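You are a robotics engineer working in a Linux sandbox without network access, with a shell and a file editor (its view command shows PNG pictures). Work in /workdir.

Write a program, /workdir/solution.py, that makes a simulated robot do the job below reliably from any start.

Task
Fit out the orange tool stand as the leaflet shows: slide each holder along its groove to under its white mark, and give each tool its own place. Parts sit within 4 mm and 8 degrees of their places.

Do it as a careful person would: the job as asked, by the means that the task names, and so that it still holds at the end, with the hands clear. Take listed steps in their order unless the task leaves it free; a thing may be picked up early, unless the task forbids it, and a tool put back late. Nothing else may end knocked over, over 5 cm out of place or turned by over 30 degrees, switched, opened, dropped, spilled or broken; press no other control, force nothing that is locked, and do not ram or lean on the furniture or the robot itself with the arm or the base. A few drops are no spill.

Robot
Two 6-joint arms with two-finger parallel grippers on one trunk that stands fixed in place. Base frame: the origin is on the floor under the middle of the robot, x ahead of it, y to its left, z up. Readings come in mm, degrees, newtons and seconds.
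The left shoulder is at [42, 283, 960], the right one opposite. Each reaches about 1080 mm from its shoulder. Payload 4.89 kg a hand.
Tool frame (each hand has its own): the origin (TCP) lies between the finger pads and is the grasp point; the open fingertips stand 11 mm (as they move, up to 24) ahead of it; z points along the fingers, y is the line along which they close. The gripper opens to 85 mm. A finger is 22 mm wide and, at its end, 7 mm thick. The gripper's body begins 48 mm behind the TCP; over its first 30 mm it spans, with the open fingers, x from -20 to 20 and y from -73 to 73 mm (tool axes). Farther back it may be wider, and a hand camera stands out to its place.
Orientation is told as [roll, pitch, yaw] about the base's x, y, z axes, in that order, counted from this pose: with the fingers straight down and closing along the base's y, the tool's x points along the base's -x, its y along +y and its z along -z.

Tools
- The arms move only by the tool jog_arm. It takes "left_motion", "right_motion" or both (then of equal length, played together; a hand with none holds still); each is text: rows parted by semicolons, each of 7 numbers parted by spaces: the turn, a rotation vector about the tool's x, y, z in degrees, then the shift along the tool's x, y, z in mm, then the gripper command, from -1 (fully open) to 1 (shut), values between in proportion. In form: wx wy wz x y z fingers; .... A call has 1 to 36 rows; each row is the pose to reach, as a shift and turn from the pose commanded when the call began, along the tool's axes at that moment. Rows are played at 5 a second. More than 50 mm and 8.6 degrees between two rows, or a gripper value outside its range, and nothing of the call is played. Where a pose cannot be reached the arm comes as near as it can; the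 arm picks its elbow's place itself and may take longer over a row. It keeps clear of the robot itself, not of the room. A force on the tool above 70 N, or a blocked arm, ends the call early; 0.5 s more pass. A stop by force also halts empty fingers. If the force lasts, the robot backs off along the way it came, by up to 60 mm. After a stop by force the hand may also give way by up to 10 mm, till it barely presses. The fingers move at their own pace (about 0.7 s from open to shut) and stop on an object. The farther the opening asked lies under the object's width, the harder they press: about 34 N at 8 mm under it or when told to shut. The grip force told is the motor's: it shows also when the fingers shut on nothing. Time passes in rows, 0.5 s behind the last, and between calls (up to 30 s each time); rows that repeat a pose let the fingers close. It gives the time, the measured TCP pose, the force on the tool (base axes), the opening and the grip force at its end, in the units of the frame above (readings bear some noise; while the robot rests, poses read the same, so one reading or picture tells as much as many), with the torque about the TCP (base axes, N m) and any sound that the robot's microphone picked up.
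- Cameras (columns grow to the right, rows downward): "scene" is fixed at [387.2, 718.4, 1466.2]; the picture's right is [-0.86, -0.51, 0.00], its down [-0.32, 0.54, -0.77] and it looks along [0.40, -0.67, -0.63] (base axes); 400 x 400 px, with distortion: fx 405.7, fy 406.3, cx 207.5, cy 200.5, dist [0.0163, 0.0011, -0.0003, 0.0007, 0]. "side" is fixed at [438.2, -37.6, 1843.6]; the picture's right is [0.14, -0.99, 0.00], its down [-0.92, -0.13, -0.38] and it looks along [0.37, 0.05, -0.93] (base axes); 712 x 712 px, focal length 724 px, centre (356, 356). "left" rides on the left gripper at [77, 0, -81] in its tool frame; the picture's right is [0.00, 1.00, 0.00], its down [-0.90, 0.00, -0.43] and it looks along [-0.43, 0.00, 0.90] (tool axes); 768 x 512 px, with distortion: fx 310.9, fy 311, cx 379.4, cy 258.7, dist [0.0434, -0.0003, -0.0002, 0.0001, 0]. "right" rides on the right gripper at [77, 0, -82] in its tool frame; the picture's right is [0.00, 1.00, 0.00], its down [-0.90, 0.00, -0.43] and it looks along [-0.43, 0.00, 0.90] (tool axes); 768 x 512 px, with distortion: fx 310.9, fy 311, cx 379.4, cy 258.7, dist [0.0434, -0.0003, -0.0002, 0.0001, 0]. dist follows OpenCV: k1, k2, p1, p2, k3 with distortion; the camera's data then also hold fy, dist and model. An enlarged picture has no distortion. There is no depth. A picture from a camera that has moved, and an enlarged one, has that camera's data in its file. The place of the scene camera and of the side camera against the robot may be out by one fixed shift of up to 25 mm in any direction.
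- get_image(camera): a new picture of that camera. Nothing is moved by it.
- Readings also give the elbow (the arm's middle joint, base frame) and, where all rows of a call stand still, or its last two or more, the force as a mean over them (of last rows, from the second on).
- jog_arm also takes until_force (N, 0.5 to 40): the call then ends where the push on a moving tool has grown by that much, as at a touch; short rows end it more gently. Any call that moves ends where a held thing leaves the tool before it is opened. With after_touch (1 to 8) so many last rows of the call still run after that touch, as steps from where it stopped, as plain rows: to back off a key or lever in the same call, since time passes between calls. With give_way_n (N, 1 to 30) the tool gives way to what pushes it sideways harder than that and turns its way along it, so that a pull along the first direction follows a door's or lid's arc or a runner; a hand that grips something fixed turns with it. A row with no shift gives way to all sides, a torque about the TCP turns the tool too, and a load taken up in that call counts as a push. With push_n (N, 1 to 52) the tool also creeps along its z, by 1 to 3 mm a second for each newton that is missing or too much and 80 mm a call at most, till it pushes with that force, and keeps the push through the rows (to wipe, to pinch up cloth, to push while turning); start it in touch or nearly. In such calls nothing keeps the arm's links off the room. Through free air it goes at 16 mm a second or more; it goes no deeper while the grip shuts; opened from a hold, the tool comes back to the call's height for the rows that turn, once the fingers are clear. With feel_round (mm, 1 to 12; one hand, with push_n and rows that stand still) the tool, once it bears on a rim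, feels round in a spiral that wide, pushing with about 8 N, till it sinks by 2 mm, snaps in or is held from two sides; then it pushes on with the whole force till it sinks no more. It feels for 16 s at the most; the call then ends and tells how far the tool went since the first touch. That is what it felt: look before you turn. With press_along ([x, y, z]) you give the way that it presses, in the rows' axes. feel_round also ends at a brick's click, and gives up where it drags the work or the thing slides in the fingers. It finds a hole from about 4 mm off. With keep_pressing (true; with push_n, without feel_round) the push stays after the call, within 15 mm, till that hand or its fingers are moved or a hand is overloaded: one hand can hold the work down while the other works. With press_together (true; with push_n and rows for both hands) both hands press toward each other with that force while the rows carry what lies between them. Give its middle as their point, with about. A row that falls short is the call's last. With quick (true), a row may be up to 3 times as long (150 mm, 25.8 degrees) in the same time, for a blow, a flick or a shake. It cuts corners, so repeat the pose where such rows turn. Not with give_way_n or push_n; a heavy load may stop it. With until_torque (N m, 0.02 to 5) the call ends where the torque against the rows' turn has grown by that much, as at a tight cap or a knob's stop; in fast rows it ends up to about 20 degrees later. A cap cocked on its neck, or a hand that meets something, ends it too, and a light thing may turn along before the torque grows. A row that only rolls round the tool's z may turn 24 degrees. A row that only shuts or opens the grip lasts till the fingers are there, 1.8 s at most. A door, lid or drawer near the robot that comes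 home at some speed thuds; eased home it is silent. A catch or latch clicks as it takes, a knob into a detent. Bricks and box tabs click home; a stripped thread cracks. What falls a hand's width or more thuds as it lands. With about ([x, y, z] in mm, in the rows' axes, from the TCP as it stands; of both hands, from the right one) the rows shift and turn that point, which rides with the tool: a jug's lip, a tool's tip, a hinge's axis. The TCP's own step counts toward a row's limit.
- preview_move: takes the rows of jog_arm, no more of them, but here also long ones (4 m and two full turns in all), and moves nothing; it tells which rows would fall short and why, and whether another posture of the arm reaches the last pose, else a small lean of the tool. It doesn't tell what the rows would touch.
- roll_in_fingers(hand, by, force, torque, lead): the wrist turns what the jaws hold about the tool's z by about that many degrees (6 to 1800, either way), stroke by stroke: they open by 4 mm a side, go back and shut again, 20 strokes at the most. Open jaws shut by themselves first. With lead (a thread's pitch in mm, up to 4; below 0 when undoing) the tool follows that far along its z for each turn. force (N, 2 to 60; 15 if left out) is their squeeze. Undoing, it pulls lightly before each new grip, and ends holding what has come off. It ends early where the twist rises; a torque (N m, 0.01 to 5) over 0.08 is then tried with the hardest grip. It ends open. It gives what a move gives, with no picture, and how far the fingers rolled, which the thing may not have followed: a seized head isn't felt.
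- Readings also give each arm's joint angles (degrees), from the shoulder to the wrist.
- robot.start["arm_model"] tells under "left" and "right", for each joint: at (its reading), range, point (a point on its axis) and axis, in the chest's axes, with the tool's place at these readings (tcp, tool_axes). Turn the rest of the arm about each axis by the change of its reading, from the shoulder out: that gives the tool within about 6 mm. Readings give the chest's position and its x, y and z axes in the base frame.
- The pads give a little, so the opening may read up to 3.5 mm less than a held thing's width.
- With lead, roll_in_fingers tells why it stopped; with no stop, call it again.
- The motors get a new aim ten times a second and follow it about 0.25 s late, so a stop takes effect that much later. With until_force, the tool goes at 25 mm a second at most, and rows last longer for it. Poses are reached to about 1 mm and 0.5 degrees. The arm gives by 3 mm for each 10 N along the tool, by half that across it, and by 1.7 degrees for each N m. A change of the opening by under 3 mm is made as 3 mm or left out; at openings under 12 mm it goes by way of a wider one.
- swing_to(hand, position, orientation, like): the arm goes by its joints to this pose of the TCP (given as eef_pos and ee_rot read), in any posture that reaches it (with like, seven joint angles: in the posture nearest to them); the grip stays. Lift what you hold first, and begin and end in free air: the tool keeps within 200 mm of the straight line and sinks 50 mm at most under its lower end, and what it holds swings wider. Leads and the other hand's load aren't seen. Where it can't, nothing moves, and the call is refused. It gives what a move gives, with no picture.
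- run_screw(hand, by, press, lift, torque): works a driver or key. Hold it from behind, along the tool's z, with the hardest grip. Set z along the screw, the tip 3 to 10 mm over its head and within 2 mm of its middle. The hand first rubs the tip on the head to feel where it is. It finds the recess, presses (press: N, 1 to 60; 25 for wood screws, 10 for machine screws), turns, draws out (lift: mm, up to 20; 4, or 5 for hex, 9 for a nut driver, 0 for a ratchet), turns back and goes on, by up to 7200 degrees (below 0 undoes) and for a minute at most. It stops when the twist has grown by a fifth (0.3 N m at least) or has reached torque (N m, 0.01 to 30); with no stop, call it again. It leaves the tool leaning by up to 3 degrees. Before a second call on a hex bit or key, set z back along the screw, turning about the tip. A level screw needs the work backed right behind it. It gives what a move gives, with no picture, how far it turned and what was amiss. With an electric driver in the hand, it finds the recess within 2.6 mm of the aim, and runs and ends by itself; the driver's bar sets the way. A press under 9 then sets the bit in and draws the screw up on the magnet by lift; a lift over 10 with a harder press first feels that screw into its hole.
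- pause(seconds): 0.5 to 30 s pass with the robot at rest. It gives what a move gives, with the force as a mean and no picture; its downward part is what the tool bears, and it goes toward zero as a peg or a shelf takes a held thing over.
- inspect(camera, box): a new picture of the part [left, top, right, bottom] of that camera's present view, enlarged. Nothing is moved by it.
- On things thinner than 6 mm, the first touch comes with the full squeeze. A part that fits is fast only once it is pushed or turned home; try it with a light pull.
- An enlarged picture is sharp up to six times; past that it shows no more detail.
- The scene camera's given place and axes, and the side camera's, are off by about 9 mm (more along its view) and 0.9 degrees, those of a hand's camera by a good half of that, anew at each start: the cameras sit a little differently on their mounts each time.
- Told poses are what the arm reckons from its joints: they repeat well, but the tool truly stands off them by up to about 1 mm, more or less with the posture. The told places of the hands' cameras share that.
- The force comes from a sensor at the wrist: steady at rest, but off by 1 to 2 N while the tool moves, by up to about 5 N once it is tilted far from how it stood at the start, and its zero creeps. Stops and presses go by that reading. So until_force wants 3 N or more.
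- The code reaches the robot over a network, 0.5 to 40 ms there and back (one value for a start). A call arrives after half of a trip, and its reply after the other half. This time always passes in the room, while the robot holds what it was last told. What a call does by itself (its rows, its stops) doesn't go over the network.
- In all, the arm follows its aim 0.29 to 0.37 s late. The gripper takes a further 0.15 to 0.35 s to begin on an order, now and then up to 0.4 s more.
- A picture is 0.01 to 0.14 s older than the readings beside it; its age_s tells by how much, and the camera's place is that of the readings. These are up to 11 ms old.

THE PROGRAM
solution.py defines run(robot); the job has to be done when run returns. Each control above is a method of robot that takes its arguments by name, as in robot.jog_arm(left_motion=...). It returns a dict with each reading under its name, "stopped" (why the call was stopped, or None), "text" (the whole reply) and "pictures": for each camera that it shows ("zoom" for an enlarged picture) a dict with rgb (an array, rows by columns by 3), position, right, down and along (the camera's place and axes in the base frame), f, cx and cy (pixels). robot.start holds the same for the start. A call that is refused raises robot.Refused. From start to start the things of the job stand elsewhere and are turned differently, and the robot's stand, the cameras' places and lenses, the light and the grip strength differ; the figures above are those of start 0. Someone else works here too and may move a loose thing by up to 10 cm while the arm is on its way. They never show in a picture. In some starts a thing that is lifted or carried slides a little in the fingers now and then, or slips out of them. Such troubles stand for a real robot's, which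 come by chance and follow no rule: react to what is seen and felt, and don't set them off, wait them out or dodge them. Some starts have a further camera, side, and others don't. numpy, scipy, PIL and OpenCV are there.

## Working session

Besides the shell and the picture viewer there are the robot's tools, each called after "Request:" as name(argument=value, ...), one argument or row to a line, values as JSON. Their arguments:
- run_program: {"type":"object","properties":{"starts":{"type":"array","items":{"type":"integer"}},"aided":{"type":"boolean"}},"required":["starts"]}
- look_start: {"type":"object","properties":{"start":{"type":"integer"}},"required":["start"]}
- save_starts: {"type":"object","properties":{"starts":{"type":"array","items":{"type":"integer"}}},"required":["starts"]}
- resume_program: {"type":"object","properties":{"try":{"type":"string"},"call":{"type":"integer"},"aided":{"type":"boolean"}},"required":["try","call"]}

Start 0 reads:
t: 0.0
left_eef_pos: [513.1, 226.1, 1194.1]
left_ee_rot: [0.0, 0.0, 0.0]
left_contact_force: [0.0, 0.0, 0.0]
left_ft_torque: [0.0, 0.0, 0.0]
left_opening: 85.1
left_gripper_force: 0.1
left_joint angles: [7.4, -1.9, 0.0, 84.4, 82.5, 90.0, 7.4]
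left_elbow: [45.0, 415.0, 1385.1]
right_eef_pos: [455.1, -134.0, 1191.2]
right_ee_rot: [0.0, -0.1, 0.1]
right_contact_force: [0.0, 0.0, 0.0]
right_ft_torque: [0.0, 0.0, 0.0]
right_opening: 85.1
right_gripper_force: 0.1
right_joint angles: [19.9, -2.7, 0.0, 85.6, 82.9, 90.0, 19.9]
right_elbow: [39.0, -420.2, 1385.0]
chest position: [-0.1, -0.1, 960.0]
chest axes: [[1.0, 0.0, 0.0], [0.0, 1.0, 0.0], [0.0, 0.0, 1.0]]
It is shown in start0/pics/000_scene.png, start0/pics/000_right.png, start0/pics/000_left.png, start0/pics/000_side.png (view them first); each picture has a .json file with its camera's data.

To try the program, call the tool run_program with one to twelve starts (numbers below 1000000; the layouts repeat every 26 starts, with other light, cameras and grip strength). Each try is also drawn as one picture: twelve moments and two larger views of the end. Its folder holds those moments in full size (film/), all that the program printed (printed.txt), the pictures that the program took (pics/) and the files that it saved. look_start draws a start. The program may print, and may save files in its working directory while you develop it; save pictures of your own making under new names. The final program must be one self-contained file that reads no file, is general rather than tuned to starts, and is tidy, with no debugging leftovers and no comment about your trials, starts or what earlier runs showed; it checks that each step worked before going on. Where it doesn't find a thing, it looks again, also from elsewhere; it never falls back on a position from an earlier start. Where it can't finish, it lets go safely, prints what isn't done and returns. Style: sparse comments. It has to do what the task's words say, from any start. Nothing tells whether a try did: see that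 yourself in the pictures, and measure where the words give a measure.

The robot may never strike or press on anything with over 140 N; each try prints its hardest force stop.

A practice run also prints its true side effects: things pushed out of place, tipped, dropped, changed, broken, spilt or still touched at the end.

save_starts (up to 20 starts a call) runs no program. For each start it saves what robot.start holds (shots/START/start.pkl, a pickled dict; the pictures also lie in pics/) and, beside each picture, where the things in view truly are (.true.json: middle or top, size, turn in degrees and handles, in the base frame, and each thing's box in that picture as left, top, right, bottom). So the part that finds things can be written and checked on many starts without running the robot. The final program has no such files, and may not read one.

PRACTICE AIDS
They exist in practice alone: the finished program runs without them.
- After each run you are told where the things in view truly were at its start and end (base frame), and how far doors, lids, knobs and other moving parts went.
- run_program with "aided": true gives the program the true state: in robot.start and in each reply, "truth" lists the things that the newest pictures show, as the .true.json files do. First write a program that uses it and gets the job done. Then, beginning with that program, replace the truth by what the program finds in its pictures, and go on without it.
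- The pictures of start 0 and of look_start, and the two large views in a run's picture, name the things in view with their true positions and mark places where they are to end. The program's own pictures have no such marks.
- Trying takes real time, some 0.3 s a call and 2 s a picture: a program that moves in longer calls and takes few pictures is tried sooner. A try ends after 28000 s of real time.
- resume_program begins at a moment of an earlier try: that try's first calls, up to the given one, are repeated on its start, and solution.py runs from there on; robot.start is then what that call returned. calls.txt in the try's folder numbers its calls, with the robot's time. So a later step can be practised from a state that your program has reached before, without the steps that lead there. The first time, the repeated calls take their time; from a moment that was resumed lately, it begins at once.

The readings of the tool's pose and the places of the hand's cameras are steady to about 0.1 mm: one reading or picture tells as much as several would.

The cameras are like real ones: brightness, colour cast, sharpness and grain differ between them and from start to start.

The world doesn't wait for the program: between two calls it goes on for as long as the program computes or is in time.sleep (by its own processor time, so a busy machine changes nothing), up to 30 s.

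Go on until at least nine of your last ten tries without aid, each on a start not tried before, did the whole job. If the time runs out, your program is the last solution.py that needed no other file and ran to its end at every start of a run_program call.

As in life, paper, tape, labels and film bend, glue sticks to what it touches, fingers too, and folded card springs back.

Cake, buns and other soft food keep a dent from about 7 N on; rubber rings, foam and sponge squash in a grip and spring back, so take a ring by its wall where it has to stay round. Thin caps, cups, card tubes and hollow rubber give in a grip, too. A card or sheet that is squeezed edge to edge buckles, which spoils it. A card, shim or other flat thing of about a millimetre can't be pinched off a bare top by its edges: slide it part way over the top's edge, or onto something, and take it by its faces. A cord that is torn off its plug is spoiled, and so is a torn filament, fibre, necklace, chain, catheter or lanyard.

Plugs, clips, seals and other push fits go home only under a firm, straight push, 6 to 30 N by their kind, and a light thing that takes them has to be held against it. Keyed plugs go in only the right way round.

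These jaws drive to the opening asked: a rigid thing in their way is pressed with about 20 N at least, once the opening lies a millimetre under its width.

```bash
cd /workdir; ls -laR . | head -50; cat start0/pics/*.json; nproc; free -g; python3 -c "import cv2, scipy, numpy; print(cv2.__version__, scipy.__version__, numpy.__version__)"; pip list 2>/dev/null
```

```text
.:
total 16
drwxr-xr-x  4 agent agent 4096 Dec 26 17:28 .
drwxr-xr-x 22 root  root  4096 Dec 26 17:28 ..
drwxr-xr-x  2 agent agent 4096 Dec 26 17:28 pics
drwxr-xr-x  3 agent agent 4096 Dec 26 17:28 start0

./pics:
total 8
drwxr-xr-x 2 agent agent 4096 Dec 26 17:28 .
drwxr-xr-x 4 agent agent 4096 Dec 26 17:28 ..

./start0:
total 12
drwxr-xr-x 3 agent agent 4096 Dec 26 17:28 .
drwxr-xr-x 4 agent agent 4096 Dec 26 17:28 ..
drwxr-xr-x 2 agent agent 4096 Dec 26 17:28 pics

./start0/pics:
total 1936
drwxr-xr-x 2 agent agent   4096 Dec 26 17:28 .
drwxr-xr-x 3 agent agent   4096 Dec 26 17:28 ..
-rw-r--r-- 1 agent agent    273 Jan  1  1970 000_left.json
-rw-r--r-- 1 agent agent 507850 Jan  1  1970 000_left.png
-rw-r--r-- 1 agent agent    268 Jan  1  1970 000_right.json
-rw-r--r-- 1 agent agent 561853 Jan  1  1970 000_right.png
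-rw-r--r-- 1 agent agent    275 Jan  1  1970 000_scene.json
-rw-r--r-- 1 agent agent 256940 Jan  1  1970 000_scene.png
-rw-r--r-- 1 agent agent    196 Jan  1  1970 000_side.json
-rw-r--r-- 1 agent agent 622679 Jan  1  1970 000_side.png
{"position": [435.5, 226.4, 1275.1], "right": [-0.0004, 1.0, -0.001], "down": [0.9033, 0.0008, 0.4291], "along": [0.4291, -0.0007, -0.9033], "f": 310.9, "cx": 379.4, "cy": 258.7, "fy": 311.0, "dist": [0.0434, -0.0003, -0.0002, 0.0001, 0], "model": "radial", "age_s": 0.026}{"position": [378.2, -135.2, 1271.7], "right": [-0.0009, 1.0, -0.0004], "down": [0.903, 0.001, 0.4298], "along": [0.4298, 0.0, -0.903], "f": 310.9, "cx": 379.4, "cy": 258.7, "fy": 311.0, "dist": [0.0434, -0.0003, -0.0002, 0.0001, 0], "model": "radial", "age_s": 0.032}{"position": [387.2, 718.4, 1466.2], "right": [-0.8594, -0.5113, 0.0], "down": [-0.3237, 0.5441, -0.7741], "along": [0.3958, -0.6653, -0.6331], "f": 405.7, "cx": 207.5, "cy": 200.5, "fy": 406.3, "dist": [0.0163, 0.0011, -0.0003, 0.0007, 0], "model": "radial", "age_s": 0.088}{"position": [438.2, -37.6, 1843.6], "right": [0.1419, -0.9899, 0.0], "down": [-0.9171, -0.1315, -0.3763], "along": [0.3725, 0.0534, -0.9265], "f": 723.7, "cx": 356.0, "cy": 356.0, "age_s": 0.064}2
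               total        used        free      shared  buff/cache   available
Mem:               3           0           3           0           0           3
Swap:              0           0           0
4.12.0 1.16.1 2.3.5
```

View /workdir/start0/pics/000_scene.png

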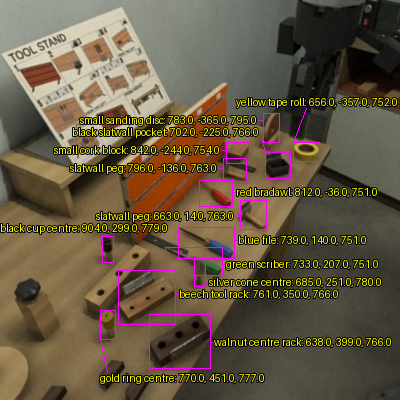

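View /workdir/start0/pics/000_side.png

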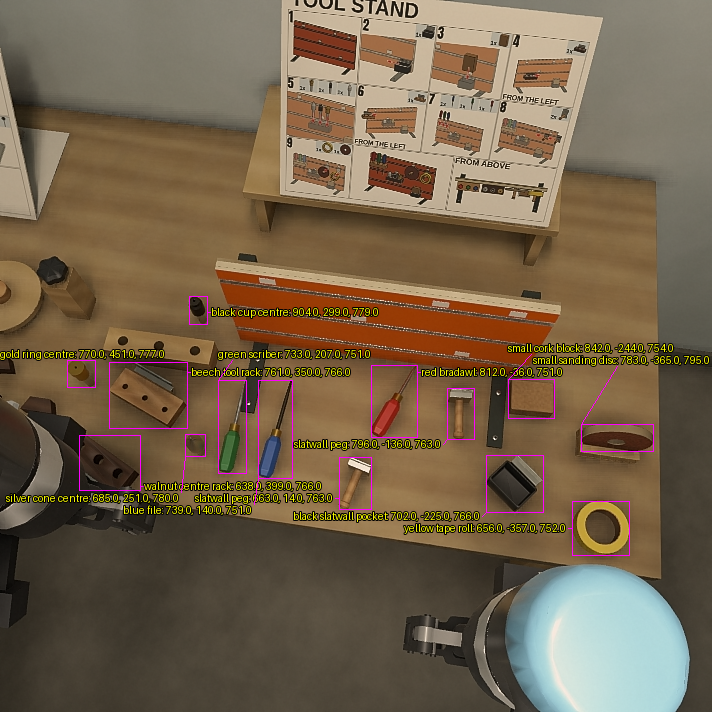

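View /workdir/start0/pics/000_left.png

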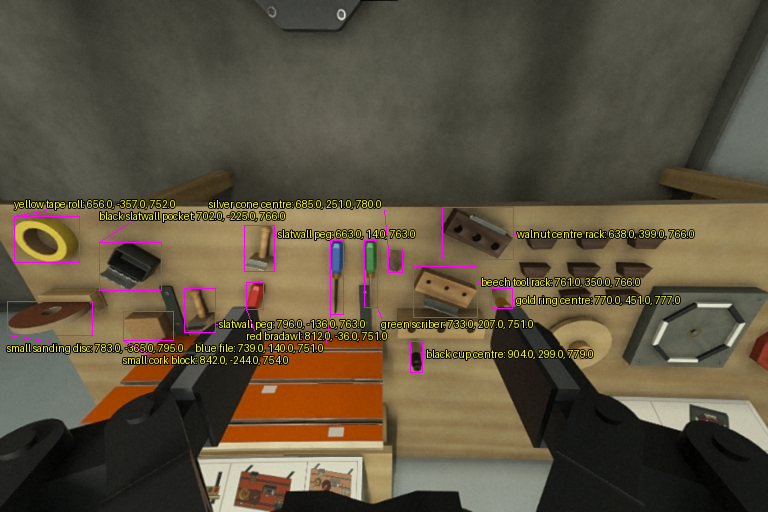

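View /workdir/start0/pics/000_right.png

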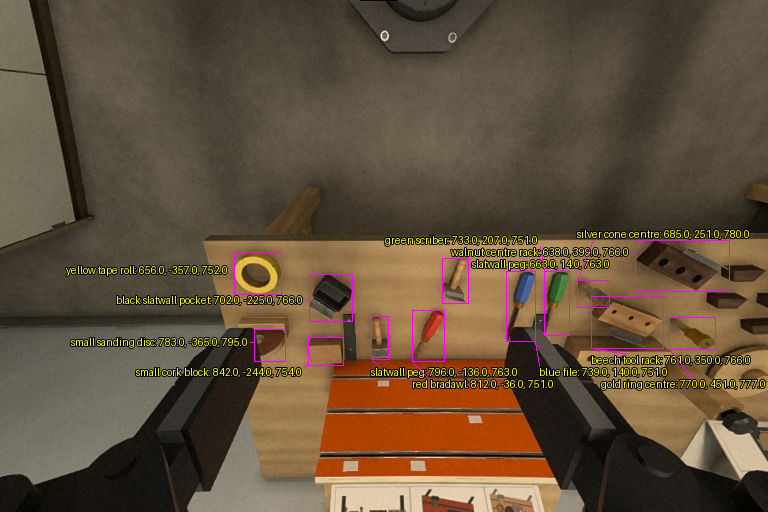

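Request:
save_starts(
  starts=[0,1,2,3,4,5,6,7,8,9,10,11,12],
)

```text
shots/0: start.pkl, pics/000_scene.true.json, pics/000_right.true.json, pics/000_left.true.json, pics/000_side.true.json
shots/1: start.pkl, pics/000_scene.true.json, pics/000_right.true.json, pics/000_left.true.json, pics/000_side.true.json
shots/2: start.pkl, pics/000_scene.true.json, pics/000_right.true.json, pics/000_left.true.json, pics/000_side.true.json
shots/3: start.pkl, pics/000_scene.true.json, pics/000_right.true.json, pics/000_left.true.json, pics/000_side.true.json
shots/4: start.pkl, pics/000_scene.true.json, pics/000_right.true.json, pics/000_left.true.json, pics/000_side.true.json
shots/5: start.pkl, pics/000_scene.true.json, pics/000_right.true.json, pics/000_left.true.json, pics/000_side.true.json
shots/6: start.pkl, pics/000_scene.true.json, pics/000_right.true.json, pics/000_left.true.json, pics/000_side.true.json
shots/7: start.pkl, pics/000_scene.true.json, pics/000_right.true.json, pics/000_left.true.json, pics/000_side.true.json
shots/8: start.pkl, pics/000_scene.true.json, pics/000_right.true.json, pics/000_left.true.json, pics/000_side.true.json
shots/9: start.pkl, pics/000_scene.true.json, pics/000_right.true.json, pics/000_left.true.json, pics/000_side.true.json
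shots/10: start.pkl, pics/000_scene.true.json, pics/000_right.true.json, pics/000_left.true.json, pics/000_side.true.json
shots/11: start.pkl, pics/000_scene.true.json, pics/000_right.true.json, pics/000_left.true.json, pics/000_side.true.json
shots/12: start.pkl, pics/000_scene.true.json, pics/000_right.true.json, pics/000_left.true.json, pics/000_side.true.json
```

```bash
cd /workdir; cat > solution.py <<'EOF'
import numpy as np, pickle
from PIL import Image
def run(robot):
    print(robot.start.keys())
    for k,v in robot.start.items():
        if k!='pictures': print(k, v)
    print([m for m in dir(robot) if not m.startswith('__')])
    for i,box in enumerate([[270,0,610,240],[280,0,400,120],[380,0,500,120],[480,10,600,130],[275,70,395,190],[375,80,495,200],[470,90,590,210],[275,120,395,240],[350,120,470,240],[440,120,560,240]]):
        r=robot.inspect(camera='side', box=box)
        p=r['pictures']['zoom']
        print(p['rgb'].shape, r['text'])
EOF
```

```text
(no output)
```

Request:
run_program(
  starts=[0],
  aided=true,
)

```text
start 0: the program ran to its end; ended at 0 s after 10 calls; force stops 0; side effects: none; picture: runs/002_start0/film.png
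truly, at the start (base frame, mm): beech tool rack middle [761.0, 350.0, 766.0], turned -112.0 degrees; walnut centre rack middle [638.0, 399.0, 766.0], turned 64.0 degrees; slatwall peg middle [663.0, 14.0, 763.0], turned -104.0 degrees; slatwall peg middle [796.0, -136.0, 763.0], turned -85.0 degrees; black slatwall pocket middle [702.0, -225.0, 766.0], turned -130.0 degrees; red bradawl middle [812.0, -36.0, 751.0], turned -111.0 degrees; green scriber middle [733.0, 207.0, 751.0], turned -90.0 degrees; blue file middle [739.0, 140.0, 751.0], turned -95.0 degrees; silver cone centre middle [685.0, 251.0, 780.0], turned 176.0 degrees; black cup centre middle [904.0, 299.0, 779.0], turned 125.0 degrees; gold ring centre middle [770.0, 451.0, 777.0], turned 123.0 degrees; small sanding disc middle [783.0, -365.0, 795.0], turned -90.0 degrees; yellow tape roll middle [656.0, -357.0, 752.0], turned 137.0 degrees; small cork block middle [842.0, -244.0, 754.0], turned 3.0 degrees
truly, at the end (base frame, mm): beech tool rack middle [761.0, 350.0, 766.0], turned -112.0 degrees; walnut centre rack middle [638.0, 399.0, 766.0], turned 64.0 degrees; slatwall peg middle [663.0, 14.0, 763.0], turned -104.0 degrees; slatwall peg middle [796.0, -136.0, 763.0], turned -85.0 degrees; black slatwall pocket middle [702.0, -225.0, 766.0], turned -130.0 degrees; red bradawl middle [812.0, -36.0, 751.0], turned -111.0 degrees; green scriber middle [733.0, 207.0, 751.0], turned -90.0 degrees; blue file middle [739.0, 140.0, 751.0], turned -95.0 degrees; silver cone centre middle [685.0, 251.0, 780.0], turned 176.0 degrees; black cup centre middle [904.0, 299.0, 779.0], turned 125.0 degrees; gold ring centre middle [770.0, 451.0, 777.0], turned 123.0 degrees; small sanding disc middle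 [783.0, -365.0, 795.0], turned -90.0 degrees; yellow tape roll middle [656.0, -357.0, 752.0], turned 137.0 degrees; small cork block middle [842.0, -244.0, 754.0], turned 3.0 degrees
p_z': [740.0, 815.0]}, {'name': 'small sanding disc', 'centre': [783.0, -365.0, 795.0], 'size': [100.0, 95.0, 12.0], 'yaw': -90.0, 'tilt': 90, 'foot_top_z': [747.0, 842.0]}, {'name': 'yellow tape roll', 'centre': [656.0, -357.0, 752.0], 'size': [76.0, 72.0, 24.0], 'yaw': 137.0, 'tilt': 0, 'foot_top_z': [740.0, 764.0]}, {'name': 'small cork block', 'centre': [842.0, -244.0, 754.0], 'size': [50.0, 28.0, 66.0], 'yaw': 3.0, 'tilt': 90, 'foot_top_z': [740.0, 768.0]}]
arm_model {'left': {'at': [7.4, -1.92, 0.0, 84.4, 82.5, 89.98, 7.43], 'range': [[-170.0, 170.0], [-95.0, 112.0], [0.0, 0.0], [2.0, 164.0], [-66.0, 273.0], [-170.0, 170.0], [-175.0, 175.0]], 'point': [[60.0, 420.0, 0.0], [42.2, 283.1, 0.0], [42.2, 283.1, 0.0], [44.9, 414.9, 424.8], [430.3, 364.9, 476.1], [414.0, 238.9, 476.1], [513.2, 226.0, 376.1]], 'axis': [[0.0, 0.0, -1.0], [0.1288, 0.9917, 0.0], [0.0, 0.0, 0.0], [0.1288, 0.9917, 0.0], [-0.1288, -0.9917, 0.0], [0.9917, -0.1288, 0.0005], [-0.0004, 0.0005, 1.0]], 'slides': [False, False, False, False, False, False, False], 'tcp': [513.2, 225.9, 234.1], 'tool_axes': [[-1.0, -0.0006, -0.0004], [-0.0006, 1.0, -0.0005], [0.0004, -0.0005, -1.0]]}, 'right': {'at': [19.94, -2.73, 0.0, 85.61, 82.93, 90.01, 19.89], 'range': [[-170.0, 170.0], [-95.0, 112.0], [0.0, 0.0], [2.0, 164.0], [-66.0, 273.0], [-170.0, 170.0], [-175.0, 175.0]], 'point': [[60.0, -420.0, 0.0], [12.9, -290.3, 0.0], [12.9, -290.3, 0.0], [38.6, -420.3, 424.5], [404.2, -287.7, 473.1], [360.9, -168.3, 473.1], [455.0, -134.1, 373.2]], 'axis': [[0.0, 0.0, 1.0], [-0.3411, 0.94, 0.0], [0.0, 0.0, 0.0], [-0.3411, 0.94, 0.0], [0.3411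, -0.94, 0.0], [-0.94, -0.3411, -0.001], [0.001, 0.0002, -1.0]], 'slides': [False, False, False, False, False, False, False], 'tcp': [455.1, -134.1, 231.2], 'tool_axes': [[-1.0, -0.0009, -0.001], [-0.0009, 1.0, 0.0002], [0.001, 0.0002, -1.0]]}}
['Refused', '_answer', '_n', 'start']
(712, 712, 3) 2.09 times; it has an f, cx and cy of its own
(712, 712, 3) 5.93 times; it has an f, cx and cy of its own
(712, 712, 3) 5.93 times; it has an f, cx and cy of its own
(712, 712, 3) 5.93 times; it has an f, cx and cy of its own
(712, 712, 3) 5.93 times; it has an f, cx and cy of its own
(712, 712, 3) 5.93 times; it has an f, cx and cy of its own
(712, 712, 3) 5.93 times; it has an f, cx and cy of its own
(712, 712, 3) 5.93 times; it has an f, cx and cy of its own
(712, 712, 3) 5.93 times; it has an f, cx and cy of its own
(712, 712, 3) 5.93 times; it has an f, cx and cy of its own
```

```bash
cd /workdir; ls -R runs | head -60; cat runs/002_start0/printed.txt | head -30; python3 -c "
import json
for t in json.load(open('shots/0/pics/000_side.true.json')): print(t)"; ls shots/*/pics | grep -c side.png
```

```text
runs:
002_start0

runs/002_start0:
calls.txt
film
film.png
pics
printed.txt
solution.py

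runs/002_start0/film:
00_0s.png
01_0s.png
02_0s.png
03_0s.png
04_0s.png
05_0s.png
06_0s.png
07_0s.png
08_0s.png
09_0s.png
10_0s.png
11_0s.png

runs/002_start0/pics:
000_left.json
000_left.png
000_right.json
000_right.png
000_scene.json
000_scene.png
000_side.json
000_side.png
001_zoom.json
001_zoom.png
002_zoom.json
002_zoom.png
003_zoom.json
003_zoom.png
004_zoom.json
004_zoom.png
005_zoom.json
005_zoom.png
006_zoom.json
006_zoom.png
007_zoom.json
007_zoom.png
008_zoom.json
008_zoom.png
009_zoom.json
009_zoom.png
010_zoom.json
010_zoom.png
dict_keys(['stopped', 'text', 't', 'left_eef_pos', 'left_ee_rot', 'left_contact_force', 'left_ft_torque', 'left_opening', 'left_gripper_force', 'left_joint angles', 'left_elbow', 'right_eef_pos', 'right_ee_rot', 'right_contact_force', 'right_ft_torque', 'right_opening', 'right_gripper_force', 'right_joint angles', 'right_elbow', 'chest position', 'chest axes', 'truth', 'pictures', 'arm_model'])
stopped None
text t: 0.0
left_eef_pos: [513.1, 226.1, 1194.1]
left_ee_rot: [0.0, 0.0, 0.0]
left_contact_force: [0.0, 0.0, 0.0]
left_ft_torque: [0.0, 0.0, 0.0]
left_opening: 85.1
left_gripper_force: 0.1
left_joint angles: [7.4, -1.9, 0.0, 84.4, 82.5, 90.0, 7.4]
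left_elbow: [45.0, 415.0, 1385.1]
right_eef_pos: [455.1, -134.0, 1191.2]
right_ee_rot: [0.0, -0.1, 0.1]
right_contact_force: [0.0, 0.0, 0.0]
right_ft_torque: [0.0, 0.0, 0.0]
right_opening: 85.1
right_gripper_force: 0.1
right_joint angles: [19.9, -2.7, 0.0, 85.6, 82.9, 90.0, 19.9]
right_elbow: [39.0, -420.2, 1385.0]
chest position: [-0.1, -0.1, 960.0]
chest axes: [[1.0, 0.0, 0.0], [0.0, 1.0, 0.0], [0.0, 0.0, 1.0]]
t 0.0
left_eef_pos [513.1, 226.1, 1194.1]
left_ee_rot [0.0, 0.0, 0.0]
left_contact_force [0.0, 0.0, 0.0]
left_ft_torque [0.0, 0.0, 0.0]
left_opening 85.1
left_gripper_force 0.1
left_joint angles [7.4, -1.9, 0.0, 84.4, 82.5, 90.0, 7.4]
left_elbow [45.0, 415.0, 1385.1]
time_s
things
13
```

View /workdir/runs/002_start0/pics/001_zoom.png

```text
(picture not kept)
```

View /workdir/runs/002_start0/film.png

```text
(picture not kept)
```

```bash
cd /workdir; python3 -c "
import json
for t in json.load(open('shots/0/pics/000_side.true.json'))['things']: print(t)"; grep ^truth runs/002_start0/printed.txt
```

```text
{'name': 'beech tool rack', 'centre': [761.0, 350.0, 766.0], 'size': [112.0, 54.0, 52.0], 'yaw': -112.0, 'tilt': 0, 'foot_top_z': [740.0, 792.0], 'box': [109, 362, 187, 428]}
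{'name': 'walnut centre rack', 'centre': [638.0, 399.0, 766.0], 'size': [112.0, 54.0, 52.0], 'yaw': 64.0, 'tilt': 0, 'foot_top_z': [740.0, 792.0], 'box': [79, 435, 140, 490]}
{'name': 'slatwall peg', 'centre': [663.0, 14.0, 763.0], 'size': [34.0, 70.0, 52.0], 'yaw': -104.0, 'tilt': 6, 'foot_top_z': [734.0, 792.0], 'box': [339, 457, 371, 509]}
{'name': 'slatwall peg', 'centre': [796.0, -136.0, 763.0], 'size': [34.0, 70.0, 52.0], 'yaw': -85.0, 'tilt': 6, 'foot_top_z': [734.0, 792.0], 'box': [447, 388, 474, 439]}
{'name': 'black slatwall pocket', 'centre': [702.0, -225.0, 766.0], 'size': [62.0, 52.0, 52.0], 'yaw': -130.0, 'tilt': 0, 'foot_top_z': [740.0, 791.0], 'box': [486, 455, 543, 512]}
{'name': 'red bradawl', 'centre': [812.0, -36.0, 751.0], 'size': [22.0, 25.0, 134.0], 'yaw': -111.0, 'tilt': 90, 'foot_top_z': [735.0, 767.0], 'box': [371, 365, 417, 437]}
{'name': 'green scriber', 'centre': [733.0, 207.0, 751.0], 'size': [22.0, 25.0, 149.0], 'yaw': -90.0, 'tilt': 90, 'foot_top_z': [735.0, 767.0], 'box': [218, 380, 246, 473]}
{'name': 'blue file', 'centre': [739.0, 140.0, 751.0], 'size': [22.0, 25.0, 159.0], 'yaw': -95.0, 'tilt': 90, 'foot_top_z': [735.0, 767.0], 'box': [258, 380, 292, 478]}
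{'name': 'silver cone centre', 'centre': [685.0, 251.0, 780.0], 'size': [24.0, 24.0, 80.0], 'yaw': 176.0, 'tilt': 0, 'foot_top_z': [740.0, 820.0], 'box': [185, 434, 205, 456]}
{'name': 'black cup centre', 'centre': [904.0, 299.0, 779.0], 'size': [22.0, 22.0, 79.0], 'yaw': 125.0, 'tilt': 0, 'foot_top_z': [740.0, 819.0], 'box': [189, 296, 207, 324]}
{'name': 'gold ring centre', 'centre': [770.0, 451.0, 777.0], 'size': [25.0, 25.0, 75.0], 'yaw': 123.0, 'tilt': 0, 'foot_top_z': [740.0, 815.0], 'box': [67, 360, 95, 387]}
{'name': 'small sanding disc', 'centre': [783.0, -365.0, 795.0], 'size': [100.0, 95.0, 12.0], 'yaw': -90.0, 'tilt': 90, 'foot_top_z': [747.0, 842.0], 'box': [581, 424, 653, 451]}
{'name': 'yellow tape roll', 'centre': [656.0, -357.0, 752.0], 'size': [76.0, 72.0, 24.0], 'yaw': 137.0, 'tilt': 0, 'foot_top_z': [740.0, 764.0], 'box': [572, 501, 629, 555]}
{'name': 'small cork block', 'centre': [842.0, -244.0, 754.0], 'size': [50.0, 28.0, 66.0], 'yaw': 3.0, 'tilt': 90, 'foot_top_z': [740.0, 768.0], 'box': [508, 379, 554, 418]}
truth [{'name': 'beech tool rack', 'centre': [761.0, 350.0, 766.0], 'size': [112.0, 54.0, 52.0], 'yaw': -112.0, 'tilt': 0, 'foot_top_z': [740.0, 792.0]}, {'name': 'walnut centre rack', 'centre': [638.0, 399.0, 766.0], 'size': [112.0, 54.0, 52.0], 'yaw': 64.0, 'tilt': 0, 'foot_top_z': [740.0, 792.0]}, {'name': 'slatwall peg', 'centre': [663.0, 14.0, 763.0], 'size': [34.0, 70.0, 52.0], 'yaw': -104.0, 'tilt': 6, 'foot_top_z': [734.0, 792.0]}, {'name': 'slatwall peg', 'centre': [796.0, -136.0, 763.0], 'size': [34.0, 70.0, 52.0], 'yaw': -85.0, 'tilt': 6, 'foot_top_z': [734.0, 792.0]}, {'name': 'black slatwall pocket', 'centre': [702.0, -225.0, 766.0], 'size': [62.0, 52.0, 52.0], 'yaw': -130.0, 'tilt': 0, 'foot_top_z': [740.0, 791.0]}, {'name': 'red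 bradawl', 'centre': [812.0, -36.0, 751.0], 'size': [22.0, 25.0, 134.0], 'yaw': -111.0, 'tilt': 90, 'foot_top_z': [735.0, 767.0]}, {'name': 'green scriber', 'centre': [733.0, 207.0, 751.0], 'size': [22.0, 25.0, 149.0], 'yaw': -90.0, 'tilt': 90, 'foot_top_z': [735.0, 767.0]}, {'name': 'blue file', 'centre': [739.0, 140.0, 751.0], 'size': [22.0, 25.0, 159.0], 'yaw': -95.0, 'tilt': 90, 'foot_top_z': [735.0, 767.0]}, {'name': 'silver cone centre', 'centre': [685.0, 251.0, 780.0], 'size': [24.0, 24.0, 80.0], 'yaw': 176.0, 'tilt': 0, 'foot_top_z': [740.0, 820.0]}, {'name': 'black cup centre', 'centre': [904.0, 299.0, 779.0], 'size': [22.0, 22.0, 79.0], 'yaw': 125.0, 'tilt': 0, 'foot_top_z': [740.0, 819.0]}, {'name': 'gold ring centre', 'centre': [770.0, 451.0, 777.0], 'size': [25.0, 25.0, 75.0], 'yaw': 123.0, 'tilt': 0, 'foot_top_z': [740.0, 815.0]}, {'name': 'small sanding disc', 'centre': [783.0, -365.0, 795.0], 'size': [100.0, 95.0, 12.0], 'yaw': -90.0, 'tilt': 90, 'foot_top_z': [747.0, 842.0]}, {'name': 'yellow tape roll', 'centre': [656.0, -357.0, 752.0], 'size': [76.0, 72.0, 24.0], 'yaw': 137.0, 'tilt': 0, 'foot_top_z': [740.0, 764.0]}, {'name': 'small cork block', 'centre': [842.0, -244.0, 754.0], 'size': [50.0, 28.0, 66.0], 'yaw': 3.0, 'tilt': 90, 'foot_top_z': [740.0, 768.0]}]
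```

View /workdir/runs/002_start0/pics/003_zoom.png

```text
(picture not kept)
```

View /workdir/runs/002_start0/pics/005_zoom.png

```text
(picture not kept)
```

View /workdir/runs/002_start0/pics/009_zoom.png

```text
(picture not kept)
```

View /workdir/runs/002_start0/pics/010_zoom.png

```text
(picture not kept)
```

```bash
cd /workdir; python3 -c "
from PIL import Image
import glob,os
ims=[]
for s in range(1,13):
    p=f'shots/{s}/pics/000_side.png'
    ims.append(Image.open(p).convert('RGB'))
for k in range(3):
    W=Image.new('RGB',(1424,1424))
    for i in range(4):
        W.paste(ims[k*4+i].resize((712,712)),((i%2)*712,(i//2)*712))
    W.save(f'/tmp/m{k}.png')
"
```

```text
(no output)
```

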